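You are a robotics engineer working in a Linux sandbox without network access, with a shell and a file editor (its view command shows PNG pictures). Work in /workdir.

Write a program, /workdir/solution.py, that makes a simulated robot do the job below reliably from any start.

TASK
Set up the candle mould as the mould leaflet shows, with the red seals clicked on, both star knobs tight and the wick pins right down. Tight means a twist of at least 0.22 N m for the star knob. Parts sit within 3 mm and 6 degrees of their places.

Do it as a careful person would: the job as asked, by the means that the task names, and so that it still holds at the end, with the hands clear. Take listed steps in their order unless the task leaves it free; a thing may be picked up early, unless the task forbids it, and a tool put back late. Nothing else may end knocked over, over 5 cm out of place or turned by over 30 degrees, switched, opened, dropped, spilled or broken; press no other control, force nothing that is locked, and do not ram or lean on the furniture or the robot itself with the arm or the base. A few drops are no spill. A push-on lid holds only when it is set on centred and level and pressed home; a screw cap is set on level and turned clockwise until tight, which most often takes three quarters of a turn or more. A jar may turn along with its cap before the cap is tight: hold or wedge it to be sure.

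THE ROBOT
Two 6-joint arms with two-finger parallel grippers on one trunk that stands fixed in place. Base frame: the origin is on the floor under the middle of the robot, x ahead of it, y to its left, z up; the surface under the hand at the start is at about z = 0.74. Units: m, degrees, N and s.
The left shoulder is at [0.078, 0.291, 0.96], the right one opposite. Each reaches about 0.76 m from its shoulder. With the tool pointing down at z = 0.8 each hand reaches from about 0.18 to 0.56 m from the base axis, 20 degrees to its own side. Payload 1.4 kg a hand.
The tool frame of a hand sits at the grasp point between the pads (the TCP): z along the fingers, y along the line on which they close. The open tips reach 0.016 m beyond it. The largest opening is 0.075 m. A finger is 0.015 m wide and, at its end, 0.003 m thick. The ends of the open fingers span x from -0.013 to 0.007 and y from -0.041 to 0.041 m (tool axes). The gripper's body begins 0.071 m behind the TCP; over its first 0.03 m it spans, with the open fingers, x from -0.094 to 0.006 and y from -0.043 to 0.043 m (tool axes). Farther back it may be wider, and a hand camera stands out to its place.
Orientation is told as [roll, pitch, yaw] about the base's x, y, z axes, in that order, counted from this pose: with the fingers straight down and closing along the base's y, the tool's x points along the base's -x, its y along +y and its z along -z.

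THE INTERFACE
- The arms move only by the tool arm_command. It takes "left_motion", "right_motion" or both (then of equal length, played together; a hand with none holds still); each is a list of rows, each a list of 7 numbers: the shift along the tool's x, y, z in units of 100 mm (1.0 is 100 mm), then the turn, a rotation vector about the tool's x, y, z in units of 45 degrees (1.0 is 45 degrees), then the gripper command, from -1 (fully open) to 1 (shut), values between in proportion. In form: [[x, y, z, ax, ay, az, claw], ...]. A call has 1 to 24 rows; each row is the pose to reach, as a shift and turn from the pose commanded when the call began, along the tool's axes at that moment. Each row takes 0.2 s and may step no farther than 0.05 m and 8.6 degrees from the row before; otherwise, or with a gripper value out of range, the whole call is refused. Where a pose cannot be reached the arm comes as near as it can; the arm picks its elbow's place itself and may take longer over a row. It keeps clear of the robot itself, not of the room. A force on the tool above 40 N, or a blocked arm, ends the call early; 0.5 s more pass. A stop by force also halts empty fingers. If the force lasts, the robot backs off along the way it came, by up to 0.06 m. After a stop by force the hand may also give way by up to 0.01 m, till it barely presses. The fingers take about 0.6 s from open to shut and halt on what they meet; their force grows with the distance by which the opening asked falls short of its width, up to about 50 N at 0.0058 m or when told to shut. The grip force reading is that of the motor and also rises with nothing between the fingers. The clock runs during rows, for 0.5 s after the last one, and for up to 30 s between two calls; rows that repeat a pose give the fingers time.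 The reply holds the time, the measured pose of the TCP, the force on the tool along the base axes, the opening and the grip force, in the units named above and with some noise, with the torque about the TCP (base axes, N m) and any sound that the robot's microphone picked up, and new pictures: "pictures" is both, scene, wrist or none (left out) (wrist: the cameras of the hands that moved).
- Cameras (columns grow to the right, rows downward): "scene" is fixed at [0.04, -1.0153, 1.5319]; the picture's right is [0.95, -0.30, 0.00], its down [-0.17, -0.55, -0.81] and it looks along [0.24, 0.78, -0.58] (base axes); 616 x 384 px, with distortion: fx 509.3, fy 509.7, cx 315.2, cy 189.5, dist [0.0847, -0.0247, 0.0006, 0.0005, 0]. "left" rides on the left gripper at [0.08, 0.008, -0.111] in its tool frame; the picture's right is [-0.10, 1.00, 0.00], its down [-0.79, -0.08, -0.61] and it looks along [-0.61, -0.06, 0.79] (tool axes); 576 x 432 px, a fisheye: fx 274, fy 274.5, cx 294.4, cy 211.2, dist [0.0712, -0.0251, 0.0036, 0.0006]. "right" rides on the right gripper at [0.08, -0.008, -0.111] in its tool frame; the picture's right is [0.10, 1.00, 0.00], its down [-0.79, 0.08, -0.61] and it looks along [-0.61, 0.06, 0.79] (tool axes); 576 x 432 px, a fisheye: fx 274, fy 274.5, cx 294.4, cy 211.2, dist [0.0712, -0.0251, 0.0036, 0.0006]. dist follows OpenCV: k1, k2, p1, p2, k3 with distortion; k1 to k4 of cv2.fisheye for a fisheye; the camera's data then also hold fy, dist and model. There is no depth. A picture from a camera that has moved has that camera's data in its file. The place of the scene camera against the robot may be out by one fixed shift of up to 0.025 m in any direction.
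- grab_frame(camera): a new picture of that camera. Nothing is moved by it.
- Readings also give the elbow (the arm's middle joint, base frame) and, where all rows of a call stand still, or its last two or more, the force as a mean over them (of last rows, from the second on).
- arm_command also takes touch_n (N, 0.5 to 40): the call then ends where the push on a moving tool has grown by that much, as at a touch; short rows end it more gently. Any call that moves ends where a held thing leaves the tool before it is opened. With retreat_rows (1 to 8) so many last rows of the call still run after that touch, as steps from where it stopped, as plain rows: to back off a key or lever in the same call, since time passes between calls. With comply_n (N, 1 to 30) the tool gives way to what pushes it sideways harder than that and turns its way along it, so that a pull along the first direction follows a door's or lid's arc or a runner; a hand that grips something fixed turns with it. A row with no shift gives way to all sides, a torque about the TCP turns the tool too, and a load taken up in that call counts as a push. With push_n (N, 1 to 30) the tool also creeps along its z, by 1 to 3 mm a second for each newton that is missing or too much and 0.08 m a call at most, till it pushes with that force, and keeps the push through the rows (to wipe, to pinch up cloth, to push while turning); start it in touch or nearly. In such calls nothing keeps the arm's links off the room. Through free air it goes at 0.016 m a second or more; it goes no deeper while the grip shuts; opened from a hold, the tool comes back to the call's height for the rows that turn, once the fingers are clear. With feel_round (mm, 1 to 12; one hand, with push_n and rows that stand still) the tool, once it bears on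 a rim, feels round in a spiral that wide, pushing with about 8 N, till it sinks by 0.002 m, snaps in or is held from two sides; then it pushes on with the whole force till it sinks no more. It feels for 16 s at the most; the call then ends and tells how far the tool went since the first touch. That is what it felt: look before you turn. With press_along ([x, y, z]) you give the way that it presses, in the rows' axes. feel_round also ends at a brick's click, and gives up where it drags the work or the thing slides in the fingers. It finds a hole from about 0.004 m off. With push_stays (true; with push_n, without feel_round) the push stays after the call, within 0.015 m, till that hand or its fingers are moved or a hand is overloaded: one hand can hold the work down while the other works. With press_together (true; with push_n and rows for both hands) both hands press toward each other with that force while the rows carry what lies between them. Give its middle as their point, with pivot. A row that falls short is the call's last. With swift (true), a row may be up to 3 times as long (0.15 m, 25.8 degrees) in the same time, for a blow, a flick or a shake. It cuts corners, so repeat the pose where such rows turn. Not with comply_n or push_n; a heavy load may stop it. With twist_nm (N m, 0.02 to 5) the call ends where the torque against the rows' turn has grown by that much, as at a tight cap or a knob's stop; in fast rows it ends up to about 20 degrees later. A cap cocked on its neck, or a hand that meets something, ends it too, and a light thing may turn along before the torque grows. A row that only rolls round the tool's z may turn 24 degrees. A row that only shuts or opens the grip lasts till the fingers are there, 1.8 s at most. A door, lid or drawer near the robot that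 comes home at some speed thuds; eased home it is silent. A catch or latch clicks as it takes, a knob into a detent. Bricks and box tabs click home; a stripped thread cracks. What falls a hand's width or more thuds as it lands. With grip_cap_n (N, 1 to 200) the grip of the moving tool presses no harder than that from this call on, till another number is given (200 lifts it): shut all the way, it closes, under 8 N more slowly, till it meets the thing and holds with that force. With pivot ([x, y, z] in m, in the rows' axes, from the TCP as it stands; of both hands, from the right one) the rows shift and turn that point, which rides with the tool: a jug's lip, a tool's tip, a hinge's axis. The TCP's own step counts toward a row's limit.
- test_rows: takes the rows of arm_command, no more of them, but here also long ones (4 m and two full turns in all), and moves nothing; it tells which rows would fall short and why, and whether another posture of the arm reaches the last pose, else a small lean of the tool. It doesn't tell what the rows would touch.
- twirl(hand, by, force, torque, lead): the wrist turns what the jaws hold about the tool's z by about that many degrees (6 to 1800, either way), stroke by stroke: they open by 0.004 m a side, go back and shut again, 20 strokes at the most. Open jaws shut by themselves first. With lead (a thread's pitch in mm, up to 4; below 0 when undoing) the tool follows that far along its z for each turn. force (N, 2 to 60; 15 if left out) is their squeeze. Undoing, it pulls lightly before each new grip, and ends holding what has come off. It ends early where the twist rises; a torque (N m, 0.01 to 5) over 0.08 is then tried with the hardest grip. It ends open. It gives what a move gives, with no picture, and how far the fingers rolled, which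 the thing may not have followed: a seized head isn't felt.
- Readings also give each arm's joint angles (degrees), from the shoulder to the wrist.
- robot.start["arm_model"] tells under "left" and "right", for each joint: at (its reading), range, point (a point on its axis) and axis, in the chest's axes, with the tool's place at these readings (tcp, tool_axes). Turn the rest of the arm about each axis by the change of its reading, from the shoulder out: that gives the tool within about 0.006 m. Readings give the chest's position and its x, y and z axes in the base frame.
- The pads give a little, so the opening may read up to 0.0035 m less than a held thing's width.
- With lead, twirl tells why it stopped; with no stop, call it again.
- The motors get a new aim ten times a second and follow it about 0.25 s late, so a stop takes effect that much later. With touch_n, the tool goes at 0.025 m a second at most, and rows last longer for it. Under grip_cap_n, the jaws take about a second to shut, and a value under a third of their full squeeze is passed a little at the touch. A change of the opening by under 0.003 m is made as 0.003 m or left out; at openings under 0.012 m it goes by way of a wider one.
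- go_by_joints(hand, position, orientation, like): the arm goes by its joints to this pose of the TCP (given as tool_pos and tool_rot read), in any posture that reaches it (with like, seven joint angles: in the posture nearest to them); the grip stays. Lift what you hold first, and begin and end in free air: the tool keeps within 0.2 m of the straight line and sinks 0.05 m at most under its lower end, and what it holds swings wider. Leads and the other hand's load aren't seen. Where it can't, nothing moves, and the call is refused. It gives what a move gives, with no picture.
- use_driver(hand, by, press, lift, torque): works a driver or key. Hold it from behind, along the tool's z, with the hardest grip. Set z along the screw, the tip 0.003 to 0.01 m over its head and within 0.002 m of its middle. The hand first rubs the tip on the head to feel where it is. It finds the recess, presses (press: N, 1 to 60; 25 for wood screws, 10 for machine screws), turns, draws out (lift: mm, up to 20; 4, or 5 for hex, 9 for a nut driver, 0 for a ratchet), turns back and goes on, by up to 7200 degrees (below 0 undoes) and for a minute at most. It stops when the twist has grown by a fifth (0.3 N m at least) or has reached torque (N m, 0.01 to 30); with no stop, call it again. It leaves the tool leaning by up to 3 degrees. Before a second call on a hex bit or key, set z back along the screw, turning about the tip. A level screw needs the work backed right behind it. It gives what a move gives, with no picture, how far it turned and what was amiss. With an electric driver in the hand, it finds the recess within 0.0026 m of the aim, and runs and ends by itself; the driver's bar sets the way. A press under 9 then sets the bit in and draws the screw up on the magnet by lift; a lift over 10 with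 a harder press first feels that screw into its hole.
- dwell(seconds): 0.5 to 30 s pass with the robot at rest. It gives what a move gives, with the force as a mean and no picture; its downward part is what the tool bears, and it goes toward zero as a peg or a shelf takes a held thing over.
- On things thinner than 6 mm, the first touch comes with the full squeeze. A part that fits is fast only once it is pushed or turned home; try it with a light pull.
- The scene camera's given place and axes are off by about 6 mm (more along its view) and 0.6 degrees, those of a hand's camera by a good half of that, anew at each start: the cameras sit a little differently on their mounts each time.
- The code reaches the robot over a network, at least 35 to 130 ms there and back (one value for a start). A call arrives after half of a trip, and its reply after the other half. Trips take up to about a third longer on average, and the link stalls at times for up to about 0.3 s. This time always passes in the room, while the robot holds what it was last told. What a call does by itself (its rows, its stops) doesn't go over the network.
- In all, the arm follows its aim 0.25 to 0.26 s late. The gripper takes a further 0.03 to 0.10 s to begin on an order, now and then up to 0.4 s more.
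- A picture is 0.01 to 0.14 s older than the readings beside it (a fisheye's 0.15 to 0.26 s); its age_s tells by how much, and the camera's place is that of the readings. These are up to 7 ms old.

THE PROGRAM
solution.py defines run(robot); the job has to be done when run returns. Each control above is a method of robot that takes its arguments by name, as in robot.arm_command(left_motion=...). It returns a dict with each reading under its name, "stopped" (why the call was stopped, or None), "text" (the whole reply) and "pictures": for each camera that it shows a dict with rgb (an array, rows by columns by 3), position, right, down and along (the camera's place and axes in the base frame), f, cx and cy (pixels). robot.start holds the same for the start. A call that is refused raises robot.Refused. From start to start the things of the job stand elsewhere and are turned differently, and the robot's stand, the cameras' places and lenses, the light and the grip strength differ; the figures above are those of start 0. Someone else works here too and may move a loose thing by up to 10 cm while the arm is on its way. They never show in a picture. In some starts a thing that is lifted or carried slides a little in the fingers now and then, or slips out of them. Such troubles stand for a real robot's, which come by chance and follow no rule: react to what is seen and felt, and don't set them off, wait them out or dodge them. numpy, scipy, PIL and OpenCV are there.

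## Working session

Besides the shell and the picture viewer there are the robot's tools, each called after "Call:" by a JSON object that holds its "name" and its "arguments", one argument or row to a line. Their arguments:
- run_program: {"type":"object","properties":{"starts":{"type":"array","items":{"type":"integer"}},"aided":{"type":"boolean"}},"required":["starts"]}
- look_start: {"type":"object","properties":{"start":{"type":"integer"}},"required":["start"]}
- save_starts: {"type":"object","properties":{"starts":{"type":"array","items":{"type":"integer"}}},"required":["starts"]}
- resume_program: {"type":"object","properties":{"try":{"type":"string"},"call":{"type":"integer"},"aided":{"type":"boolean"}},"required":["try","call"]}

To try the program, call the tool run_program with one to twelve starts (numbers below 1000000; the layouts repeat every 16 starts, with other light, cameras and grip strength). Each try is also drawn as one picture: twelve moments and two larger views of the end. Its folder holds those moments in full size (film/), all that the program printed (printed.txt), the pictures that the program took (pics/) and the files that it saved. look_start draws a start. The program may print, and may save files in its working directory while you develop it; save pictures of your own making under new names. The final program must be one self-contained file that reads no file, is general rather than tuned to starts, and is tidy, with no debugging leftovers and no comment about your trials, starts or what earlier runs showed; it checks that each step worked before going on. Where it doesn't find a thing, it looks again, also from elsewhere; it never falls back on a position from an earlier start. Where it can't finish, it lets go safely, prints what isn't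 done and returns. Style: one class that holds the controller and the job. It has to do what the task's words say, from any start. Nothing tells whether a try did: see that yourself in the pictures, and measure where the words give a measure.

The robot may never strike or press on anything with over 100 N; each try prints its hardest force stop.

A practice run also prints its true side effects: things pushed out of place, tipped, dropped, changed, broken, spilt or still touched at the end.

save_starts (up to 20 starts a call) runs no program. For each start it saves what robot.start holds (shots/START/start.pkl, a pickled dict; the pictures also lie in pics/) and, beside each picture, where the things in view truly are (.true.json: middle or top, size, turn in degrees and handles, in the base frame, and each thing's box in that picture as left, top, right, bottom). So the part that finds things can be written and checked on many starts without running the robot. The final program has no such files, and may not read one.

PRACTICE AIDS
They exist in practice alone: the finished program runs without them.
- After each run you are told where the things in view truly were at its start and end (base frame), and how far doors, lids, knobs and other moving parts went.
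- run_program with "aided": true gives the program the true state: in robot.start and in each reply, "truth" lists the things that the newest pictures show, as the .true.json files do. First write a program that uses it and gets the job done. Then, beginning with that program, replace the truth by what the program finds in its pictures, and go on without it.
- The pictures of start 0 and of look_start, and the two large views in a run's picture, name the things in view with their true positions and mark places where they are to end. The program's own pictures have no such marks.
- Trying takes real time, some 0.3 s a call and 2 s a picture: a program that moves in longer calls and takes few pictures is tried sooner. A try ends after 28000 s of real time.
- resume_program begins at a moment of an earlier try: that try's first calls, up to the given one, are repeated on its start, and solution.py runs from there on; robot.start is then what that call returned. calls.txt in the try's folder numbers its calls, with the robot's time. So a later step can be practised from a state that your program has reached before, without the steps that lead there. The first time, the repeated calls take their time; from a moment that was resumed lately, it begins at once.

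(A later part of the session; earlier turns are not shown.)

```bash
cd /workdir && cat src/a_geo.py
```

```text
"""Set up the candle mould: seals, tubes, pouring plate, star knobs, wick bar, wick pins.

The arms' readings are some degrees out, so each arm is first calibrated against the mould base
as its hand camera sees it. From then on all poses are in the mould's frame: the origin is on the
table under the middle of the base, x points away from the robot, y along the base, z up.
Parts are measured by fitting their edges to the hand pictures, on the table and in the fingers.
"""
from functools import lru_cache
from types import SimpleNamespace as Record

import cv2
import numpy as np
from scipy.optimize import least_squares
from scipy.spatial import ConvexHull
from scipy.spatial.transform import Rotation

MM = 0.001
DEG = np.pi / 180
X, Y, Z = np.eye(3)
DOWN = np.diag([-1.0, 1.0, -1.0])
SIDE = {"left": 1, "right": -1}
TABLE_Z = 0.74
OPEN = 0.075
TIP = 0.0155


# ---------------------------------------------------------------- poses and arm kinematics

def pose(position=(0, 0, 0), axes=np.eye(3)):
    T = np.eye(4)
    T[:3, :3], T[:3, 3] = axes, position
    return T


def inverse(T):
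    return pose(-T[:3, :3].T @ T[:3, 3], T[:3, :3].T)


def apply(T, points):
    return np.asarray(points) @ T[:3, :3].T + T[:3, 3]


def turn(vector):
    return cv2.Rodrigues(np.array(vector, float))[0]


def twist(six):
    return pose(six[:3], turn(six[3:6]))


def untwist(T):
    return np.r_[T[:3, 3], Rotation.from_matrix(T[:3, :3]).as_rotvec()]


def blend(A, B, share):
    return A @ twist(share * untwist(inverse(A) @ B))


def shifted(T, shift):
    return pose(T[:3, 3] + shift, T[:3, :3])


def turned(T, vector, about):
    """T turned about an axis through the point `about`."""
    return pose(about, turn(vector)) @ pose(-np.asarray(about)) @ T


def flat(x, y, z=0.0, yaw=0.0):
    return pose((x, y, z), turn(yaw * Z))


def heading(T):
    return np.arctan2(T[1, 0], T[0, 0])


def slant(T):
    return np.arccos(np.clip(T[2, 2], -1, 1))


def pointing(yaw, tilt=0.0, roll=0.0):
    """Tool axes: the fingers point down, tilted away from the camera, which looks toward yaw."""
    return turn(yaw * Z) @ turn(-tilt * Y) @ turn(roll * X) @ DOWN


def spread(xy, z, tilt, yaw):
    """Standard deviations of a pose, from millimetres and degrees."""
    return np.array([xy * MM, xy * MM, z * MM, tilt * DEG, tilt * DEG, yaw * DEG])


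UPPER_ARM = 0.264
FOREARM = np.array([0.245, 0.0, 0.06])
WRIST_DROP = 0.074
WRIST_TO_TCP = np.array([-0.044, 0.0, -0.1663])
JOINT_LOW = np.array([-140, -80, 24, -84, 8, -114]) * DEG
JOINT_HIGH = np.array([165, 112, 140, 86, 172, 114]) * DEG


def arm_root(hand):
    return np.array([0.06, 0.3 * SIDE[hand], 0.96])


def forward(hand, q):
    """The tool pose at the joint angles q, in the robot's frame."""
    side = SIDE[hand]
    swing, pitch = turn(-side * q[0] * Z), turn((q[1] + q[2] + q[3] - np.pi) * Y)
    wrist = (0.02 * X + turn(q[1] * Y) @ (UPPER_ARM * Z) + turn((q[1] + q[2] - np.pi / 2) * Y) @ FOREARM
             - pitch @ (WRIST_DROP * Z))
    axes = swing @ pitch @ turn(side * (q[4] - np.pi / 2) * X) @ turn(side * q[5] * Z)
    return pose(arm_root(hand) + swing @ wrist + axes @ WRIST_TO_TCP, axes @ DOWN)


def joints(hand, T):
    """The joint angles for a tool pose; the elbow comes out straight if it is too far."""
    side, axes = SIDE[hand], T[:3, :3] @ DOWN
    wrist = T[:3, 3] - axes @ WRIST_TO_TCP - arm_root(hand)
    swing = np.arctan2(wrist[1], wrist[0])
    M = turn(-swing * Z) @ axes
    pitch, lean, roll = np.arctan2(M[0, 2], M[2, 2]), np.arcsin(-M[1, 2]), np.arctan2(M[1, 0], M[1, 1])
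    out = np.hypot(wrist[0], wrist[1]) + WRIST_DROP * np.sin(pitch) - 0.02
    up = wrist[2] + WRIST_DROP * np.cos(pitch)
    a, b = UPPER_ARM, np.linalg.norm(FOREARM)
    bend = np.arccos(np.clip((out ** 2 + up ** 2 - a * a - b * b) / (2 * a * b), -1, 1))
    shoulder = np.arctan2(out, up) - np.arctan2(b * np.sin(bend), a + b * np.cos(bend))
    elbow = bend + np.arctan2(FOREARM[2], FOREARM[0])
    return np.array([-side * swing, shoulder, elbow, pitch + np.pi - shoulder - elbow,
                     np.pi / 2 + side * lean, side * roll])


def slack(q):
    """How far the joint nearest to the end of its useful range is from it."""
    return min((q - JOINT_LOW).min(), (JOINT_HIGH - q).min())


# ---------------------------------------------------------------- convex solids

def solid(corners):
    corners = np.array(corners, float)
    planes = np.unique(ConvexHull(corners).equations.round(6), axis=0)
    return Record(corners=corners, planes=planes)


def block(x0, x1, y0, y1, z0, z1):
    return solid([(x, y, z) for x in (x0, x1) for y in (y0, y1) for z in (z0, z1)])


def column(y, z0, z1, r0, r1=None):
    angles = np.arange(16) * np.pi / 8
    return solid([(r * np.cos(a), y + r * np.sin(a), z) for a in angles for r, z in ((r0, z0), (r1 or r0, z1))])


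def hidden(points, eye, solids, margin):
    """Which points the solids, grown by margin, hide from the eye."""
    out = np.zeros(len(points), bool)
    for body in solids:
        normals, offsets = body.planes[:, :3], body.planes[:, 3] - margin
        start, end = points @ normals.T + offsets, normals @ eye + offsets
        crossing = start / np.where(np.abs(start - end) < 1e-9, 1e-9, start - end)
        enter = np.where(start > 0, crossing, 0).max(1)
        leave = np.where(end > 0, crossing, 1).min(1)
        out |= (enter < leave) & ~((start > 0) & (end > 0)).any(1)
    return out


def clearance(points, solids):
    """A lower bound of the distance between the points and the solids."""
    return min((points @ b.planes[:, :3].T + b.planes[:, 3]).max(1).min(initial=1.0) for b in solids)


FINGER_SECTIONS = ((-0.011, 0.0055, 0.003, TIP), (-0.034, 0.0055, 0.009, -0.009),
                   (-0.060, 0.0055, 0.020, -0.034), (-0.094, 0.0055, 0.027, -0.050),
                   (-0.094, 0.0055, 0.027, -0.075))
HAND_BODY = [block(-0.094, 0.006, -0.046, 0.046, -0.101, -0.061), block(-0.080, -0.010, -0.036, 0.036, -0.25, -0.10)]
CAMERA_BODY = [block(0.0, 0.080, -0.018, 0.018, -0.135, -0.115), block(0.062, 0.108, -0.026, 0.026, -0.145, -0.100)]


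@lru_cache(maxsize=None)
def finger_solids(width_mm):
    half = width_mm * MM / 2
    return [solid([(x, side * (half + y), z) for x0, x1, thick, z in pair for x in (x0, x1) for y in (0, thick)])
            for side in (-1, 1) for pair in zip(FINGER_SECTIONS, FINGER_SECTIONS[1:])]


def hand_solids(width):
    return finger_solids(round(width / MM)) + HAND_BODY


# ---------------------------------------------------------------- pictures and edge fitting

# A cue is the direction in which the colour inside an edge differs from the colour outside it.
ANY = np.zeros(3)
LIGHT = np.array([0.3, 0.59, 0.11])
DARK = -LIGHT
RED = np.array([1.0, -1.0, 0.0])
BLUE = np.array([0.0, -1.0, 1.0])
YELLOW = np.array([0.5, 0.5, -1.0])


def make_view(picture, hand, width):
    """A hand picture with its lens and its read pose; colours are relative to the table's mat."""
    rgb = cv2.GaussianBlur(picture["rgb"].astype(np.float32), (0, 0), 0.6)
    green = (rgb[..., 1] > 1.08 * np.maximum(rgb[..., 0], rgb[..., 2])) & (rgb[..., 1] > 60)
    mat = np.median(rgb[green], axis=0) if green.sum() > 500 else np.array([105, 135, 100], np.float32)
    u, _, vt = np.linalg.svd(np.array([picture["right"], picture["down"], picture["along"]]).T)
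    return Record(hand=hand, width=width, colour=rgb / mat, mat=mat, read=pose(picture["position"], u @ vt),
                  focus=np.array([picture["f"], picture["fy"]]), centre=np.array([picture["cx"], picture["cy"]]),
                  warp=np.r_[np.asarray(picture["dist"])[3::-1], 1.0], camera=None, tool=None, held=[])


def project(view, points):
    """Pixels of points that are given in the camera's frame."""
    radius = np.hypot(points[..., 0], points[..., 1]) + 1e-12
    angle = np.arctan2(radius, points[..., 2])
    bent = angle * np.polyval(view.warp, np.minimum(angle, 1.6) ** 2)
    return points[..., :2] * (bent / radius)[..., None] * view.focus + view.centre


def rays(view, pixels):
    offset = (np.asarray(pixels, float) - view.centre) / view.focus
    bent = np.linalg.norm(offset, axis=-1) + 1e-12
    angle = bent
    for _ in range(8):
        angle = bent / np.polyval(view.warp, angle ** 2)
    return np.concatenate([offset * (np.sin(angle) / bent)[..., None], np.cos(angle)[..., None]], -1)


def sample(image, pixels):
    pixels = pixels.astype(np.float32)
    return cv2.remap(image, pixels[..., 0], pixels[..., 1], cv2.INTER_CUBIC, borderMode=cv2.BORDER_REPLICATE)


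def in_picture(view, pixels):
    size = np.array(view.colour.shape[1::-1])
    return ((pixels > 3) & (pixels < size - 4)).all(-1) & (np.linalg.norm(pixels - view.centre, axis=-1) < 296)


def segment(a, b, cue, step=3 * MM):
    """Edge points as rows of position, tangent and cue; the inside is to the left of the tangent."""
    a, b = np.array(a, float), np.array(b, float)
    length = np.linalg.norm(b - a)
    count = max(2, round(length / step))
    points = a + (np.arange(count)[:, None] + 0.5) / count * (b - a)
    return np.hstack([points, np.tile(np.r_[(b - a) / length, cue], (count, 1))])


def ring(y, z, radius, cue, step=2 * MM, lobes=0, depth=0.0):
    angles = np.linspace(0, 2 * np.pi, max(14, round(2 * np.pi * radius / step)), endpoint=False)
    r, slope = radius + depth * (np.cos(lobes * angles) - 1), -depth * lobes * np.sin(lobes * angles)
    out, along = (np.c_[np.cos(a), np.sin(a), 0 * a] for a in (angles, angles + np.pi / 2))
    tangents = along + out * (slope / r)[:, None]
    tangents /= np.linalg.norm(tangents, axis=1)[:, None]
    return np.hstack([out * r[:, None] + (0, y, z), tangents, np.tile(cue, (len(angles), 1))])


def flanks(eye, y, z0, z1, r0, r1, cue, step=3 * MM):
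    """The two outline edges of an upright cylinder or cone."""
    toward = eye[:2] - (0, y)
    at_eye = r0 + (r1 - r0) * (eye[2] - z0) / (z1 - z0)
    opening = np.arccos(np.clip(at_eye / (np.linalg.norm(toward) + 1e-9), -1, 1))
    edges = []
    for side in (1, -1):
        angle = np.arctan2(toward[1], toward[0]) + side * opening
        ends = [(r * np.cos(angle), y + r * np.sin(angle), z) for r, z in ((r0, z0), (r1, z1))]
        edges.append(segment(*ends[::side], cue, step))
    return np.vstack(edges)


def rectangle(half_x, half_y, z, cue):
    corners = [(half_x, -half_y, z), (half_x, half_y, z), (-half_x, half_y, z), (-half_x, -half_y, z)]
    return np.vstack([segment(corners[i - 1], corners[i], cue) for i in range(4)])


def facing(edges, eye):
    """For the level edges of an upright wall: how squarely the wall's outside faces the eye."""
    toward = eye - edges[:, :3]
    return np.cross(edges[:, 3:6], toward)[:, 2] / -np.linalg.norm(toward, axis=1)


def outline(eye, top, foot, crease=None):
    """What shows of an upright body: the far part of its top edge and the near part of its foot."""
    edges = [top[facing(top, eye) < 0.03], foot[facing(foot, eye) > 0.03]]
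    return np.vstack(edges + ([] if crease is None else [crease[facing(crease, eye) > 0.2]]))


def visible_edges(view, shape, T, others):
    """The edges of a shape at pose T that nothing hides; others are (solids, pose) pairs."""
    eye = apply(inverse(T), view.camera[:3, 3])
    edges = shape.edges(eye)
    edges = edges[in_picture(view, project(view, apply(inverse(view.camera) @ T, edges[:, :3])))]
    edges = edges[~hidden(edges[:, :3], eye, shape.solids, -0.4 * MM)]
    for solids, place, margin in [(hand_solids(view.width), view.tool, 1.0 * MM), *view.held, *others]:
        to_other = inverse(place) @ T
        edges = edges[~hidden(apply(to_other, edges[:, :3]), apply(to_other, eye), solids, margin)]
    return edges


def edge_profiles(view, M, edges, reach):
    """Pixels, inward normals, and the edge strength at each offset along the normals."""
    pixels = project(view, apply(M, edges[:, :3]))
    tangents = project(view, apply(M, edges[:, :3] + 1e-4 * edges[:, 3:6])) - pixels
    tangents /= np.linalg.norm(tangents, axis=1)[:, None] + 1e-12
    normals = np.c_[tangents[:, 1], -tangents[:, 0]]
    offsets = np.arange(-reach - 1, reach + 1.01, 0.25)
    lines = pixels[:, None] + offsets[:, None] * normals[:, None]
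    colours = sum(sample(view.colour, lines + along * tangents[:, None]) for along in (-0.8, 0, 0.8)) / 3
    change = colours[:, 4:] - colours[:, :-4]
    cues = edges[:, 6:9]
    strength = np.where(cues.any(1)[:, None], np.einsum("nsc,nc->ns", change, cues),
                        np.linalg.norm(change, axis=2) / np.sqrt(3))
    return pixels, normals, offsets[2:-2], strength


def match_edges(view, M, edges, reach):
    """For each edge point the best edge in the picture: its pixel, the normal and a weight."""
    pixels, normals, offsets, strength = edge_profiles(view, M, edges, reach)
    peaks = np.zeros_like(strength)
    middle = strength[:, 1:-1]
    peaks[:, 1:-1] = middle * ((middle >= strength[:, 2:]) & (middle > strength[:, :-2]))
    peaks = np.maximum(peaks, 0) * np.exp(-(offsets / reach) ** 2)
    rows, best = np.arange(len(edges)), np.clip(peaks.argmax(1), 1, len(offsets) - 2)
    a, b, c = (strength[rows, best + k] for k in (-1, 0, 1))
    found = offsets[best] + 0.25 * np.clip(0.5 * (a - c) / (a - 2 * b + c - 1e-9), -1, 1)
    return pixels + found[:, None] * normals, normals, np.clip((peaks[rows, best] - 0.01) / 0.03, 0, 1)


def fit(views, shape, guess, sigma, about=None, reaches=(5, 3, 2, 1.5), others=(), start=None):
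    """Fit a shape's pose to the pictures; sigma holds it near the guess, in the frame `about`.

    A seventh unknown takes up the blur, which moves all edges inward or outward alike.
    Gives the pose, its covariance, the share of the visible edge points found, and their number.
    """
    about = guess if about is None else about
    inside = inverse(about) @ guess
    state = np.zeros(7) if start is None else np.r_[untwist(inverse(about) @ start @ inverse(inside)), 0.0]
    prior = np.diag(1 / np.r_[sigma, shape.blur] ** 2)
    for reach in reaches:
        T, terms = about @ twist(state) @ inside, []
        for view in views:
            edges = visible_edges(view, shape, T, others)
            edges = edges[edges[:, 6:].any(1) | (reach < 6)]
            if len(edges):
                terms.append((view, edges, *match_edges(view, inverse(view.camera) @ T, edges, reach)))
        for _ in range(3):
            normal, slope, hits, seen = prior.copy(), prior @ state, 0.0, 0
            probes = [about @ twist(state[:6] + step) @ inside for step in np.vstack([np.zeros(6), 1e-6 * np.eye(6)])]
            for view, edges, found, normals, weight in terms:
                to_camera, signed = inverse(view.camera), edges[:, 6:].any(1)
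                miss = [((project(view, apply(to_camera @ P, edges[:, :3])) - found) * normals).sum(1) for P in probes]
                J = np.c_[(np.array(miss[1:]) - miss[0]).T / 1e-6, signed]
                error = miss[0] + state[6] * signed
                trust = weight / (1 + (4 * error / reach) ** 2) / (0.45 * reach) ** 2
                normal += J.T @ (J * trust[:, None])
                slope += J.T @ (trust * error)
                hits, seen = hits + (weight * (np.abs(error) < 0.9)).sum(), seen + len(edges)
            state = state - np.linalg.solve(normal, slope)
    return Record(pose=about @ twist(state) @ inside, covariance=np.linalg.inv(normal)[:6, :6],
                  score=hits / max(seen, 1), seen=seen, blur=state[6])
```

```bash
cd /workdir && cat src/b_shapes.py
```

```text
# ---------------------------------------------------------------- the parts

# Each part's origin is under its middle; z is up and y runs along it.
STUDS = (30 * MM, -30 * MM)
POSTS = (93 * MM, -93 * MM)
BASE_TOP = 13 * MM
STUD_TOP = 18.7 * MM
SHOULDER = 93.6 * MM
THREAD_TOP = 109.5 * MM
PILOT_TOP = 133 * MM
PLATE_FLOOR = 5 * MM


def base_edges(eye):
    cue = (BLUE + DARK) / 2
    edges = [outline(eye, rectangle(40.5 * MM, 110.3 * MM, 12.2 * MM, cue), rectangle(39.8 * MM, 109.9 * MM, 3.1 * MM, cue),
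                     rectangle(39 * MM, 109.2 * MM, 12.8 * MM, LIGHT))]
    edges += [ring(y, STUD_TOP, 5.8 * MM, LIGHT) for y in STUDS]
    for y in POSTS:
        edges += [flanks(eye, y, BASE_TOP, SHOULDER, 6.3 * MM, 6.3 * MM, ANY), ring(y, SHOULDER, 6.2 * MM, LIGHT),
                  flanks(eye, y, SHOULDER, THREAD_TOP, 2.6 * MM, 2.6 * MM, ANY, 2 * MM),
                  flanks(eye, y, THREAD_TOP, PILOT_TOP - 3 * MM, 2.1 * MM, 2.1 * MM, ANY, 2 * MM)]
    return np.vstack(edges)


def seal_edges(eye):
    return np.vstack([outline(eye, ring(0, 18.7 * MM, 20.55 * MM, RED), ring(0, 0.6 * MM, 20.75 * MM, RED)),
                      flanks(eye, 0, 2 * MM, 17 * MM, 20.75 * MM, 20.75 * MM, RED), ring(0, 9.2 * MM, 1.7 * MM, DARK)])


def tube_edges(eye):
    return np.vstack([ring(0, 80 * MM, 25 * MM, LIGHT), ring(0, 80 * MM, 21.8 * MM, DARK),
                      flanks(eye, 0, 10 * MM, 78 * MM, 25 * MM, 25 * MM, ANY)])


def plate_edges(eye):
    cue = (RED + YELLOW) / 2
    floor, foot = (rectangle(29 * MM, 106 * MM, z, cue) for z in (PLATE_FLOOR, 0))
    ends = np.abs(floor[:, 1]) > 59 * MM
    rim = rectangle(29 * MM, 58.5 * MM, 15 * MM, cue)
    edges = [outline(eye, np.vstack([floor[ends], rim[np.abs(rim[:, 4]) > 0.5]]), foot),
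             rectangle(29 * MM, 58.5 * MM, 15 * MM, ANY)[np.abs(rim[:, 3]) > 0.5]]
    edges += [ring(y, PLATE_FLOOR, 20 * MM, ANY) for y in STUDS]
    edges += [ring(y, PLATE_FLOOR, 3.5 * MM, ANY, 1 * MM) for y in POSTS]
    return np.vstack(edges)


def knob_edges(eye):
    top, foot = (ring(0, z, 17 * MM, DARK, 1.5 * MM, 6, 1.2 * MM) for z in (20 * MM, 8 * MM))
    top[:, 6:] = ANY
    return np.vstack([top, foot[facing(foot, eye) > 0], ring(0, 20 * MM, 2.9 * MM, DARK, 1 * MM)])


def bar_edges(eye):
    top, foot = rectangle(9 * MM, 106 * MM, 12 * MM, (RED + LIGHT) / 2), rectangle(9 * MM, 106 * MM, 0, RED)
    edges = [outline(eye, top, foot, rectangle(9 * MM, 106 * MM, 12 * MM, LIGHT))]
    edges += [ring(y, 12 * MM, 1.9 * MM, DARK, 0.8 * MM) for y in STUDS]
    edges += [ring(y, 12 * MM, 2.7 * MM, ANY, 0.8 * MM) for y in POSTS]
    return np.vstack(edges)


def pin_edges(eye):
    top, foot = (ring(0, z, 6.8 * MM, YELLOW, 1.2 * MM) for z in (129.5 * MM, 113 * MM))
    return np.vstack([outline(eye, top, foot), flanks(eye, 0, 113 * MM, 129 * MM, 6.8 * MM, 6.8 * MM, YELLOW, 1.5 * MM),
                      flanks(eye, 0, 2 * MM, 113 * MM, 1.45 * MM, 1.45 * MM, ANY)])


def stand_edges(eye):
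    top, foot = (rectangle(22.5 * MM, 45 * MM, z, RED) for z in (45 * MM, 0))
    return outline(eye, top, foot, rectangle(22.5 * MM, 45 * MM, 45 * MM, LIGHT))


def surface(solids, step=5 * MM):
    """Points all over the faces of the solids."""
    points = []
    for body in solids:
        for corners in body.corners[ConvexHull(body.corners).simplices]:
            n = int(np.linalg.norm(corners - np.roll(corners, 1, 0), axis=1).max() / step) + 1
            points.append(np.array([(i, j, n - i - j) for i in range(n + 1) for j in range(n + 1 - i)]) / n @ corners)
    points = np.vstack(points)
    return points[np.unique((points / step).round(), axis=0, return_index=True)[1]]


def kind(name, edges, solids, face, colour, tolerance, symmetry, blur=0.5, **more):
    """A kind of part. It is searched for by its top face: half width, half length (0 if round), height.

    Its colour there is the brightness and the ratios of red and of blue to green, against the mat's.
    """
    return Record(name=name, edges=edges, solids=solids, points=surface(solids), face=np.array(face) * MM,
                  colour=np.log(colour), tolerance=np.array(tolerance), symmetry=symmetry, blur=blur, **more)


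BASE = kind("mould base", base_edges,
            [block(-39.5 * MM, 39.5 * MM, -109.5 * MM, 109.5 * MM, 3 * MM, 12.5 * MM)]
            + [column(y, 0, STUD_TOP, 5.7 * MM) for y in STUDS]
            + [column(y, 0, z, r * MM) for y in POSTS for z, r in ((SHOULDER, 6.3), (THREAD_TOP, 2.9), (PILOT_TOP, 2.2))],
            (40, 110, 12), (0.8, 1.06, 1.43), (0.5, 0.08, 0.1), 2)
SEAL = kind("seal", seal_edges, [column(0, 0, 9 * MM, 21 * MM)],
            (20, 0, 19), (0.44, 3.05, 1.03), (0.6, 0.25, 0.15), 24, width=42 * MM, low=5 * MM, rise=20 * MM, squeeze=20)
TUBE = kind("tube", tube_edges, [column(0, 0, 80 * MM, 25 * MM)],
            (20, 0, 80), (0.28, 1.07, 1.07), (0.35, 0.15, 0.2), 24, width=50 * MM, low=60 * MM, rise=35 * MM, squeeze=40)
PLATE = kind("pouring plate", plate_edges,
             [block(-29 * MM, 29 * MM, -106 * MM, 106 * MM, 0, PLATE_FLOOR)]
             + [block(x * MM, (x + 2.6) * MM, -58.5 * MM, 58.5 * MM, 0, 15 * MM) for x in (-29, 26.4)]
             + [block(-29 * MM, 29 * MM, y * MM, (y + 2.6) * MM, 0, 15 * MM) for y in (-58.5, 55.9)],
             (29, 106, 6), (0.8, 1.85, 0.76), (0.8, 0.2, 0.14), 2, width=58 * MM, low=4 * MM, rise=50 * MM, squeeze=40)
KNOB = kind("star knob", knob_edges, [column(0, 8 * MM, 20 * MM, 15.5 * MM), column(0, 0, 8 * MM, 7 * MM)],
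            (15, 0, 18), (0.45, 1.19, 1.24), (0.55, 0.1, 0.12), 6, width=30 * MM, low=6 * MM, rise=40 * MM, squeeze=40)
BAR = kind("wick bar", bar_edges, [block(-9 * MM, 9 * MM, -106 * MM, 106 * MM, 0, 12 * MM)],
           (9, 106, 12), (1.25, 1.39, 0.92), (0.35, 0.1, 0.1), 2, width=18 * MM, low=3.5 * MM, rise=25 * MM, squeeze=40)
PIN = kind("wick pin", pin_edges, [column(0, 0, 113 * MM, 1.45 * MM), column(0, 113 * MM, 130 * MM, 6.8 * MM)],
           (7, 0, 128), (0.95, 1.5, 0.47), (0.6, 0.16, 0.3), 24, width=14 * MM, low=116 * MM, rise=50 * MM, squeeze=40)
STAND = kind("pin block", stand_edges, [block(-22.5 * MM, 22.5 * MM, -45 * MM, 45 * MM, 0, 45 * MM)],
             (22.5, 45, 45), (0.75, 1.72, 0.86), (0.6, 0.12, 0.12), 2)


# ---------------------------------------------------------------- searching the table

CELL = 2 * MM
WORK_AREA = np.array([-0.30, 0.26, -0.46, 0.46])
MATS = (((1, 1, 1), (0.9, 0.09, 0.12)), ((0.7, 0.95, 1.55), (0.9, 0.15, 0.2)))


def open_sight(view):
    """A mask of the pixels that the hand and the lens's rim leave free."""
    pixels = np.stack(np.meshgrid(np.arange(1.5, view.colour.shape[1], 4), np.arange(1.5, view.colour.shape[0], 4)), -1)
    to_tool = inverse(view.tool) @ view.camera
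    far = apply(to_tool, rays(view, pixels).reshape(-1, 3))
    covered = hidden(far, to_tool[:3, 3], hand_solids(view.width), 3 * MM).reshape(pixels.shape[:2])
    free = (in_picture(view, pixels) & ~covered).astype(np.float32)
    return cv2.resize(free, view.colour.shape[1::-1], interpolation=cv2.INTER_NEAREST)


def likeness(view, colour, tolerance):
    logs = np.log(np.maximum(view.colour, 0.02))
    features = logs[..., [1, 0, 2]] - logs[..., 1:2] * np.float32((0, 1, 1))
    return np.exp(-0.5 * (((features - colour) / tolerance) ** 2).sum(-1) ** 2 / 3).astype(np.float32)


def table_grid(area, z):
    x, y = np.meshgrid(np.arange(area[0], area[1], CELL), np.arange(area[2], area[3], CELL), indexing="ij")
    return np.stack([x, y, np.full_like(x, z)], -1)


def chart(views, grid, colour, tolerance):
    """How like the colour the grid's points look, as a mean over the views that see them from above."""
    total, weights = 0.0, 0.005
    for view in views:
        pixels = project(view, apply(inverse(view.camera), grid)).astype(np.float32)
        offset = view.camera[:3, 3] - grid
        steep = np.clip(offset[..., 2] / np.linalg.norm(offset, axis=-1) - 0.4, 0, 1)
        weight = cv2.remap(open_sight(view), pixels, None, cv2.INTER_NEAREST) * steep ** 2
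        total = total + weight * cv2.remap(likeness(view, colour, tolerance), pixels, None, cv2.INTER_LINEAR)
        weights = weights + weight
    return np.float32(total / weights)


def find_clutter(views, parts):
    """Points on whatever else stands around the mats; it is taken to rise as steeply as the leaflet."""
    grid = table_grid(WORK_AREA + (-0.1, 0.15, -0.1, 0.1), 0)
    taken = np.uint8(sum(chart(views, grid, np.log(colour), tolerance) for colour, tolerance in MATS) < 0.2)
    for part in parts:
        local = np.abs(apply(inverse(part.pose), grid)[..., :2])
        taken[(local < np.abs(part.shape.points[:, :2]).max(0) + 10 * MM).all(-1)] = 0
    taken = cv2.morphologyEx(taken, cv2.MORPH_OPEN, cv2.getStructuringElement(cv2.MORPH_ELLIPSE, (25, 25)))
    grid[..., 2] = np.minimum(22 * MM + 1.4 * CELL * cv2.distanceTransform(taken, cv2.DIST_L2, 3), 0.28)
    return grid[::4, ::4][taken[::4, ::4] > 0]


def search(views, shape, area, count):
    """Places in the area (x from, x to, y from, y to) that look like the shape's top face, the best first."""
    half_x, half_y, z = shape.face
    grid = table_grid(area, z)
    like = chart(views, grid, shape.colour, shape.tolerance)
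    size = int((np.hypot(half_x, half_y) + 10 * MM) / CELL)
    x, y = np.mgrid[-size:size + 1, -size:size + 1] * CELL
    yaws, scores = np.arange(-90, 90, 3 if half_y else 180) * DEG, []
    for yaw in yaws:
        across, along = np.abs(x * np.cos(yaw) + y * np.sin(yaw)), np.abs(y * np.cos(yaw) - x * np.sin(yaw))
        outside = np.maximum(across - half_x, along - half_y) if half_y else np.hypot(x, y) - half_x
        inner, band = outside < 0, (outside > 3 * MM) & (outside < 9 * MM)
        scores.append(cv2.filter2D(like, -1, inner / inner.sum() - band / band.sum(), borderType=cv2.BORDER_CONSTANT))
    best, places = np.max(scores, 0), []
    while len(places) < count and best.max() > 0.15:
        i, j = np.unravel_index(best.argmax(), best.shape)
        places.append((best[i, j], flat(*grid[i, j, :2], 0, yaws[np.argmax([s[i, j] for s in scores])])))
        best[np.linalg.norm(grid - grid[i, j], axis=-1) < max(1.8 * half_x, 0.4 * half_y, 15 * MM)] = 0
    return places


# ---------------------------------------------------------------- arm calibration

# Unknowns of an arm: the place of the robot against the mould, joint offsets, the place of the hand.
ARM_PRIOR = np.r_[0.1, 0.1, 0.015, 1 * DEG, 1 * DEG, 10 * DEG, np.array([1, 0.5, 0.8, 2.5, 1.5, 2.5]) * DEG,
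                  spread(0.8, 1.5, 0.3, 0.3)]
ARM_SCATTER = spread(0.25, 0.3, 0.06, 0.06)
JOINT_PLAY = 0.1 * DEG
JOINT_SOFTNESS = np.array([0, 0.045, 0.03, 0.37, 0.8, 0]) * DEG
ROUGH_MOULD = pose((0.435, -0.15, TABLE_Z))


def sag(hand, q):
    """How far the joints give under the arm's weight; the sums are masses times lever arms."""
    side, pitch = SIDE[hand], turn((q[1] + q[2] + q[3] - np.pi) * Y)
    gripper = turn(side * (q[4] - np.pi / 2) * X) @ turn(side * q[5] * Z) @ (-0.012, 0, -0.047)
    wrist = pitch[0] @ (gripper + (0.0135, 0, -0.104))
    elbow = wrist + turn((q[1] + q[2] - np.pi / 2) * Y)[0] @ (0.5, 0, 0.143)
    torque = 9.81 * np.array([0, elbow + 0.855 * np.sin(q[1]), elbow, wrist, -side * gripper[1] * pitch[0, 0], 0])
    return JOINT_SOFTNESS * torque + JOINT_PLAY * np.tanh(torque / 0.08)


def hand_pose(hand, errors, q):
    """Where the fingers are in the mould's frame, if the joints read q."""
    q = q + errors[6:12]
    return twist(errors[:6]) @ inverse(ROUGH_MOULD) @ forward(hand, q + sag(hand, q)) @ twist(errors[12:])


def hand_angles(hand, errors, T):
    q = joints(hand, ROUGH_MOULD @ inverse(twist(errors[:6])) @ T @ inverse(twist(errors[12:])))
    return q - sag(hand, q) - errors[6:12]


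def calibrate(hand, errors, eye, sights):
    """The arm's errors that explain best where its camera saw the base: sights of angles, pose and weights."""
    def misfit(values):
        misses = [s.weights @ untwist(s.camera @ inverse(hand_pose(hand, values, s.angles) @ eye)) for s in sights]
        return np.concatenate([miss / (1 + miss @ miss / 20) ** 0.25 for miss in misses] + [values / ARM_PRIOR])
    return least_squares(misfit, errors, x_scale=ARM_PRIOR, max_nfev=8).x


def find_fingertips(views, eye):
    """The camera's true pose on the hand, from where the open fingers' tips show in its pictures."""
    light = np.percentile([view.colour[..., 1] for view in views], 70, axis=0).astype(np.float32)
    tips, pixels = np.array([(0.006, side * 0.0392, TIP) for side in (-1, 1)]), []
    for expected in project(views[0], apply(inverse(eye), tips)):
        grid = expected + np.stack(np.meshgrid(np.arange(-30, 30, 0.25), np.arange(-22, 30, 0.25)), -1)
        patch = sample(light, grid)
        labels = cv2.connectedComponents(np.uint8(patch < np.percentile(patch, (3, 70)).mean()))[1]
        finger = labels == np.bincount(labels[-1], minlength=2)[1:].argmax() + 1
        top = finger.any(1).argmax()
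        pixels.append((grid[top:top + 10][finger[top:top + 10]][:, 0].mean(), grid[top, 0, 1]))

    def misfit(error):
        seen = project(views[0], apply(inverse(eye @ twist(error)), tips))
        return np.r_[(seen - pixels).ravel() / 0.3, error / spread(2.5, 2.5, 0.35, 0.35)]
    return eye @ twist(least_squares(misfit, np.zeros(6), x_scale=MM).x)
```

```bash
cd /workdir && cat src/c_job.py
```

```text
# ---------------------------------------------------------------- the controller and the job

SAFE_HEIGHT = 0.155
PAD = np.array([-3 * MM, 0, 10 * MM])
# Places to look at, from the base (ahead, toward the arm's own side), and the hand's turn for each.
SURVEY = ((0, 0, 0), (0, -0.03, -70), (0.08, 0.08, -30), (0.02, 0.2, -65), (0.1, 0.27, 0), (-0.04, 0.34, -30),
          (-0.14, 0.22, 10), (-0.14, 0.02, 0), (0, 0.03, 70))


def grasp(shape, tilt):
    """The tool's pose on a part: the pads on its axis, across its width, the tips at the shape's `low`."""
    axes = pointing(90 * DEG if shape.symmetry == 2 else 0, tilt)
    height = shape.low + (TIP - PAD[2]) * np.cos(tilt) + (0.0055 - PAD[0]) * np.sin(tilt)
    return pose(height * Z - axes @ PAD, axes)


def opening(shape):
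    return min(shape.width + 18 * MM, OPEN)


class CandleMould:
    """Drives the two arms and builds the mould. A step that goes wrong raises RuntimeError."""

    def __init__(self, robot):
        self.robot, self.now = robot, robot.start
        self.parts = [Record(shape=BASE, pose=np.eye(4), loose=False)]
        self.clutter = np.zeros((0, 3))
        self.arms = {}
        for hand in SIDE:
            mount = inverse(self.reading(hand)) @ make_view(self.now["pictures"][hand], hand, OPEN).read
            self.arms[hand] = Record(aim=self.reading(hand), width=OPEN, mount=mount, eye=mount, errors=np.zeros(18),
                                     sights=[], local=np.eye(4), load=None, held=None, parked=False)

    # ------------------------------------------------------------ where the hands are

    def reading(self, hand):
        turn_read = Rotation.from_euler("xyz", self.now[hand + "_tool_rot"], degrees=True)
        return pose(self.now[hand + "_tool_pos"], turn_read.as_matrix() @ DOWN)

    def tool(self, hand, read=None):
        arm = self.arms[hand]
        return arm.local @ hand_pose(hand, arm.errors, joints(hand, self.reading(hand) if read is None else read))

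    def angles(self, hand, T):
        arm = self.arms[hand]
        return hand_angles(hand, arm.errors, inverse(arm.local) @ T)

    def shoulder(self, hand):
        return apply(twist(self.arms[hand].errors[:6]) @ inverse(ROUGH_MOULD), arm_root(hand))

    # ------------------------------------------------------------ moving

    def command(self, hand, aims, **options):
        """One call with a row for each of the poses, which are as the robot reads them."""
        arm = self.arms[hand]
        claw = float(np.clip(1 - 2 * arm.width / OPEN, -1, 1))
        steps = [untwist(inverse(arm.aim) @ T) for T in aims]
        rows = [[*(step[:3] / 0.1).tolist(), *(step[3:] / (45 * DEG)).tolist(), claw] for step in steps]
        self.now = self.robot.arm_command(**{hand + "_motion": rows}, **options)
        arm.aim, arm.parked = aims[-1], False
        if self.now["stopped"] or "push_n" in options or "comply_n" in options:
            arm.aim = self.reading(hand)
        return not self.now["stopped"]

    def move(self, hand, path, step=35 * MM, **options):
        """Follow the poses; False if the robot stopped on the way."""
        aims = [self.arms[hand].aim]
        for T in path:
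            start, end = aims[-1], forward(hand, self.angles(hand, T))
            change = untwist(inverse(start) @ end)
            count = int(max(np.linalg.norm(change[:3]) / step, np.linalg.norm(change[3:]) / (8 * DEG))) + 1
            aims += [blend(start, end, (i + 1) / count) for i in range(count)]
        return all(self.command(hand, aims[i:i + 24], **options) for i in range(1, len(aims), 24))

    def go(self, hand, *path, **options):
        if not self.move(hand, path, **options):
            raise RuntimeError(f"the {hand} arm was stopped: {self.now['stopped']}")

    def grip(self, hand, width, **options):
        arm = self.arms[hand]
        arm.width = width
        self.command(hand, [arm.aim] * 2, **options)
        return self.now[hand + "_gripper_width"]

    # ------------------------------------------------------------ planning

    def obstacles(self, without=None):
        carried = [arm.load for arm in self.arms.values()] + [without]
        return np.vstack([self.clutter] + [apply(part.pose, part.shape.points) for part in self.parts
                                           if not any(part is other for other in carried)])

    def bulk(self, width, shape=None, held=None):
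        """The solids of a hand and of what it holds, each with its pose on the tool."""
        return [(hand_solids(width) + CAMERA_BODY, np.eye(4))] + ([(shape.solids, held)] if shape else [])

    def lowest(self, T, bulk):
        return min(apply(T @ place, body.corners)[:, 2].min() for solids, place in bulk for body in solids)

    def room(self, T, bulk, points):
        """The distance from the hand to the points that stand higher than its lowest corner."""
        points = points[(points[:, 2] > self.lowest(T, bulk) - MM) & (np.abs(points - T[:3, 3]).max(1) < 0.22)]
        return min(clearance(apply(inverse(T @ place), points), solids) for solids, place in bulk)

    def leaned(self, hand, T, bulk=None, about=None):
        """T leaned outward as far as the arm needs to reach it, and lifted clear if a bulk is given."""
        about = T[:3, 3] if about is None else about
        axis = np.cross(about - self.shoulder(hand), Z)
        for lean in np.arange(0, 61, 3) * DEG:
            P = turned(T, lean * axis / np.linalg.norm(axis), about)
            if bulk:
                P = shifted(P, max(0, SAFE_HEIGHT - self.lowest(P, bulk)) * Z)
            if slack(self.angles(hand, P)) > 0:
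                return P
        return None

    def ascent(self, hand, T, bulk):
        """The way straight up from T to the height at which the hand travels."""
        climb = SAFE_HEIGHT - self.lowest(T, bulk)
        path = [self.leaned(hand, shifted(T, up * Z)) for up in np.arange(0.03, climb - 0.01, 0.03)]
        return path + [self.leaned(hand, T, bulk)]

    def travel(self, hand, goal):
        """Go up, across and down to the goal, clear of all that is known."""
        arm = self.arms[hand]
        arm.local = np.eye(4)
        bulk = self.bulk(self.now[hand + "_gripper_width"], arm.load and arm.load.shape, arm.held)
        up, down = ([T for T in self.ascent(hand, end, bulk) if T is not None] or [end] for end in (self.tool(hand), goal))
        start, end = self.angles(hand, up[-1]), self.angles(hand, down[-1])
        count = int(np.abs(end - start).max() / (7 * DEG)) + 1
        across, points = [], self.obstacles()
        for share in np.arange(1, count) / count:
            T = hand_pose(hand, arm.errors, start + share * (end - start))
            choices = (self.leaned(hand, shifted(T, lift * Z), bulk) for lift in np.arange(0, 0.13, 0.02))
            across.append(next((P for P in choices if P is not None and self.room(P, bulk, points) > 15 * MM), T))
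        self.go(hand, *up, *across, *down[::-1], goal)

    def make_way(self, hand):
        """Park the other hand at its own side."""
        other = next(name for name in SIDE if name != hand)
        if not self.arms[other].parked:
            self.park(other)

    def park(self, hand):
        outward = SIDE[hand] * 50 * DEG
        rest = pose(arm_root(hand) + turn(outward * Z) @ (0.22, 0, 0.06), pointing(outward, 15 * DEG))
        self.travel(hand, hand_pose(hand, self.arms[hand].errors, joints(hand, rest)))
        self.arms[hand].parked = True

    def effort(self, hand, T, shape, points):
        """How awkward it is to work on a part at the tool pose T and to rise from there; inf if it can't be done."""
        ease = min(slack(self.angles(hand, shifted(T, up * Z))) for up in (0, shape.rise))
        if ease < 0:
            return np.inf
        bulk = self.bulk(opening(shape))
        path = [T, *self.ascent(hand, T, bulk)]
        if any(P is None for P in path):
            return np.inf
        room = min(self.room(P, bulk, points) for P in path)
        if room < 2.5 * MM:
            return np.inf
        return max(0, 15 - ease / DEG) ** 2 / 10 + max(0, 16 - room / MM) ** 2 / 5 + abs(self.angles(hand, T)[5]) * 2

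    def best_turn(self, hand, part, place, held):
        """The effort and the part's pose, of its like turns at the place, that suits the hand best."""
        points = self.obstacles(without=part)
        points = points[np.abs(points - place[:3, 3])[:, :2].max(1) < 0.25]
        poses = [place @ flat(0, 0, 0, 2 * np.pi * i / part.shape.symmetry) for i in range(part.shape.symmetry)]
        return min(((self.effort(hand, P @ inverse(held), part.shape, points), P) for P in poses), key=lambda o: o[0])

    def plan(self, part, goal):
        """The hand, the grasp and the part's turn with which it is best taken to the goal."""
        best = Record(cost=np.inf)
        for tilt in range(0, 36, 5):
            held = inverse(grasp(part.shape, tilt * DEG))
            for hand in SIDE:
                if tilt < best.cost:
                    cost, start = self.best_turn(hand, part, part.pose, held)
                    if tilt + cost < best.cost:
                        cost += tilt + self.best_turn(hand, part, goal, held)[0]
                        if cost < best.cost:
                            best = Record(cost=cost, hand=hand, held=held, start=start)
        return best

    # ------------------------------------------------------------ looking

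    def look(self, hand):
        arm = self.arms[hand]
        self.command(hand, [arm.aim] * 4, pictures="wrist")
        view = make_view(self.now["pictures"][hand], hand, self.now[hand + "_gripper_width"])
        arm.aim = view.read @ inverse(arm.mount)
        view.angles = joints(hand, arm.aim)
        return self.place_view(view)

    def place_view(self, view):
        arm = self.arms[view.hand]
        view.tool = arm.local @ hand_pose(view.hand, arm.errors, view.angles)
        view.camera = view.tool @ arm.eye
        view.held = [(arm.load.shape.solids, view.tool @ arm.held, 1.5 * MM)] if arm.load else []
        return view

    def blockers(self, without):
        carried = [arm.load for arm in self.arms.values()] + [without]
        return [(part.shape.solids, part.pose, 0.7 * MM) for part in self.parts
                if not any(part is other for other in carried)]

    def learn(self, view, found):
        """Take a sight of the base into the arm's calibration."""
        arm = self.arms[view.hand]
        play = JOINT_PLAY * np.r_[np.cross(self.shoulder(view.hand), Z), Z]
        weights = np.linalg.cholesky(np.linalg.inv(found.covariance + np.diag(ARM_SCATTER ** 2) + np.outer(play, play))).T
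        arm.sights.append(Record(angles=view.angles, camera=inverse(found.pose) @ view.camera, weights=weights))
        arm.errors = calibrate(view.hand, arm.errors, arm.eye, arm.sights)

    def take_bearing(self, view):
        """Correct the hand's pose, for the work at this spot, by the base as the view shows it."""
        arm = self.arms[view.hand]
        arm.local = np.eye(4)
        found = fit([self.place_view(view)], BASE, np.eye(4), spread(1, 1, 0.25, 0.25), reaches=(6, 4, 3, 2, 1.5),
                    others=self.blockers(self.parts[0]))
        if found.score > 0.5 and found.seen > 60:
            self.learn(view, found)
            arm.local = arm.sights[-1].camera @ inverse(self.place_view(view).camera)
        self.place_view(view)

    def viewpoint(self, hand, target, swing, height=0.21):
        """A tool pose that shows the target; the hand is turned by swing from the arm's own direction."""
        toward = target - self.shoulder(hand)
        yaw = np.arctan2(toward[1], toward[0]) + swing
        T = pose(target + turn(yaw * Z) @ (-0.02, 0, height), pointing(yaw))
        return self.leaned(hand, T, self.bulk(OPEN), about=target)

    def tour(self, hand):
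        """Pictures of the arm's side of the table; those that show the base also calibrate the arm."""
        arm, views = self.arms[hand], []
        self.make_way(hand)
        self.grip(hand, OPEN)
        for x, y, swing in SURVEY:
            T = self.viewpoint(hand, np.array([x, SIDE[hand] * y, 0]), SIDE[hand] * swing * DEG)
            if T is None:
                continue
            self.travel(hand, T)
            views.append(self.look(hand))
            places = search(views[-1:], BASE, (-0.2, 0.2, -0.3, 0.3), 1) if len(arm.sights) < 3 else [(1, np.eye(4))]
            for _, guess in places:
                found = fit(views[-1:], BASE, guess, spread(12, 12, 3, 3), reaches=(14, 10, 7, 5, 3, 2, 1.5))
                if found.score > 0.6 and found.seen > 200:
                    self.learn(views[-1], found)
        if len(arm.sights) < 4:
            raise RuntimeError(f"the {hand} hand does not see the mould base")
        arm.eye = find_fingertips(views, arm.mount)
        arm.errors = calibrate(hand, arm.errors, arm.eye, arm.sights)
        return [self.place_view(view) for view in views]

    def measure(self, views, shape, guess, sigma, part=None):
        """Fit a shape to the views that are nearest to the guess."""
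        views = sorted(views, key=lambda view: np.linalg.norm(view.camera[:3, 3] - guess[:3, 3]))[:6]
        turns = (-20, 0, 20) if shape is KNOB and part is None else (0,)
        fits = [fit(views, shape, guess @ flat(0, 0, 0, a * DEG), sigma, others=self.blockers(part)) for a in turns]
        return max(fits, key=lambda found: found.score)

    def find(self, views, shape, count):
        """Add so many loose parts of a shape to those known, as far as the views show them."""
        if shape is PIN:
            guesses = [part.pose @ flat(0, y * MM, 6 * MM) for part in self.parts if part.shape is STAND for y in (-23.5, 23.5)]
        else:
            guesses = [guess for _, guess in search(views, shape, WORK_AREA, count + 2)]
        fits = [self.measure(views, shape, guess, spread(4, 2, 0.3, 8)) for guess in guesses]
        for found in sorted(fits, key=lambda found: -found.score):
            apart = all(np.linalg.norm((part.pose - found.pose)[:2, 3]) > 25 * MM for part in self.parts)
            if count and apart and found.score > 0.5 and found.seen > 40:
                self.parts.append(Record(shape=shape, pose=found.pose, loose=True))
                count -= 1

    def survey(self):
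        views = self.tour("right") + self.tour("left")
        for shape, count in ((STAND, 1), (TUBE, 2), (SEAL, 2), (PLATE, 1), (KNOB, 2), (BAR, 1), (PIN, 2)):
            self.find(views, shape, count)
        self.clutter = find_clutter(views, self.parts)

    # ------------------------------------------------------------ taking and bringing

    def measure_load(self, view):
        """Measure how the part sits in the fingers."""
        arm = self.arms[view.hand]
        view.held = []
        sigma = np.array([1.5 * MM, 0.6 * MM, 1.5 * MM, 0.7 * DEG, 2 * DEG, 1 * DEG])
        found = fit([view], arm.load.shape, view.tool @ arm.held, sigma, view.tool @ pose(PAD), (10, 7, 5, 3, 2, 1.5))
        if found.score < 0.4:
            raise RuntimeError(f"the {arm.load.shape.name} does not show in the fingers")
        arm.held = inverse(view.tool) @ found.pose
        self.place_view(view)

    def take(self, part, goal):
        """Pick the part up with the hand that can bring it to the goal."""
        shape, plan = part.shape, self.plan(part, goal)
        if plan.cost == np.inf:
            raise RuntimeError(f"no hand can bring the {shape.name} to its place")
        hand, arm, part.pose = plan.hand, self.arms[plan.hand], plan.start
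        self.make_way(hand)
        self.grip(hand, opening(shape))
        above = (shape.face[2] - shape.low + 15 * MM) * Z
        views = []
        for T in (self.ascent(hand, part.pose @ inverse(plan.held), self.bulk(arm.width))[-1], None):
            self.travel(hand, T if T is not None else shifted(part.pose @ inverse(plan.held), above))
            views.append(self.look(hand))
            found = self.measure(views[-1:], shape, flat(*part.pose[:2, 3], (6 * MM if shape is PIN else 0), heading(part.pose)), spread(3, 1, 0.3, 4), part)
            if found.score < 0.4:
                raise RuntimeError(f"the {shape.name} is not where it was")
            part.pose = found.pose
        T = flat(*part.pose[:3, 3], heading(part.pose)) @ inverse(plan.held)
        self.go(hand, shifted(T, above), T, step=8 * MM, touch_n=10)
        self.look(hand)
        width = self.grip(hand, 0, grip_cap_n=shape.squeeze)
        if abs(width + 1.5 * MM - shape.width) > 5 * MM:
            raise RuntimeError(f"the fingers missed the {shape.name}")
        arm.load, arm.held = part, plan.held
        self.go(hand, shifted(T, shape.rise * Z), step=10 * MM)
        self.measure_load(self.look(hand))
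        return hand

    def bring(self, hand, goal, gap):
        """Hold the part over its goal by the gap, lined up; gives the tool's pose for the goal."""
        arm = self.arms[hand]
        goal = self.best_turn(hand, arm.load, goal, arm.held)[1]
        self.travel(hand, shifted(goal @ inverse(arm.held), gap * Z))
        for _ in range(4):
            view = self.look(hand)
            self.measure_load(view)
            self.take_bearing(view)
            miss = untwist(inverse(goal) @ view.tool @ arm.held)
            if np.linalg.norm(miss[:2]) < 0.4 * MM and np.abs(miss[3:]).max() < 0.4 * DEG:
                break
            self.go(hand, shifted(goal @ inverse(arm.held), gap * Z))
        return goal @ inverse(arm.held)

    def release(self, hand):
        arm = self.arms[hand]
        part, arm.aim = arm.load, self.reading(hand)
        part.pose, arm.load = self.tool(hand) @ arm.held, None
        self.grip(hand, opening(part.shape))
        self.go(hand, shifted(self.tool(hand), 25 * MM * Z), step=10 * MM)
        return part

    # ------------------------------------------------------------ the steps

    def next_part(self, shape):
        return next(part for part in self.parts if part.shape is shape and part.loose)

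    def fit_seal(self, y):
        goal = flat(0, y, BASE_TOP)
        hand = self.take(self.next_part(SEAL), goal)
        T = self.bring(hand, goal, 14 * MM)
        self.move(hand, [shifted(T, -3 * MM * Z)], step=2 * MM, touch_n=5)
        self.look(hand)
        self.command(hand, [self.arms[hand].aim] * 12, push_n=25, press_along=(T[:3, :3].T @ -Z).tolist(), pictures="wrist")
        part = self.release(hand)
        part.loose = False
        self.look(hand)

    def fit_tube(self, y):
        goal = flat(0, y, BASE_TOP)
        hand = self.take(self.next_part(TUBE), goal)
        T = self.bring(hand, goal, 28 * MM)
        self.move(hand, [shifted(T, -3 * MM * Z)], step=2 * MM, touch_n=8)
        self.look(hand)
        part = self.release(hand)
        part.loose = False
        self.look(hand)

    def run(self):
        self.survey()
        for y in STUDS:
            self.fit_seal(y)
        for y in STUDS:
            self.fit_tube(y)
        for hand in SIDE:
            self.park(hand)


def run(robot):
    CandleMould(robot).run()
```

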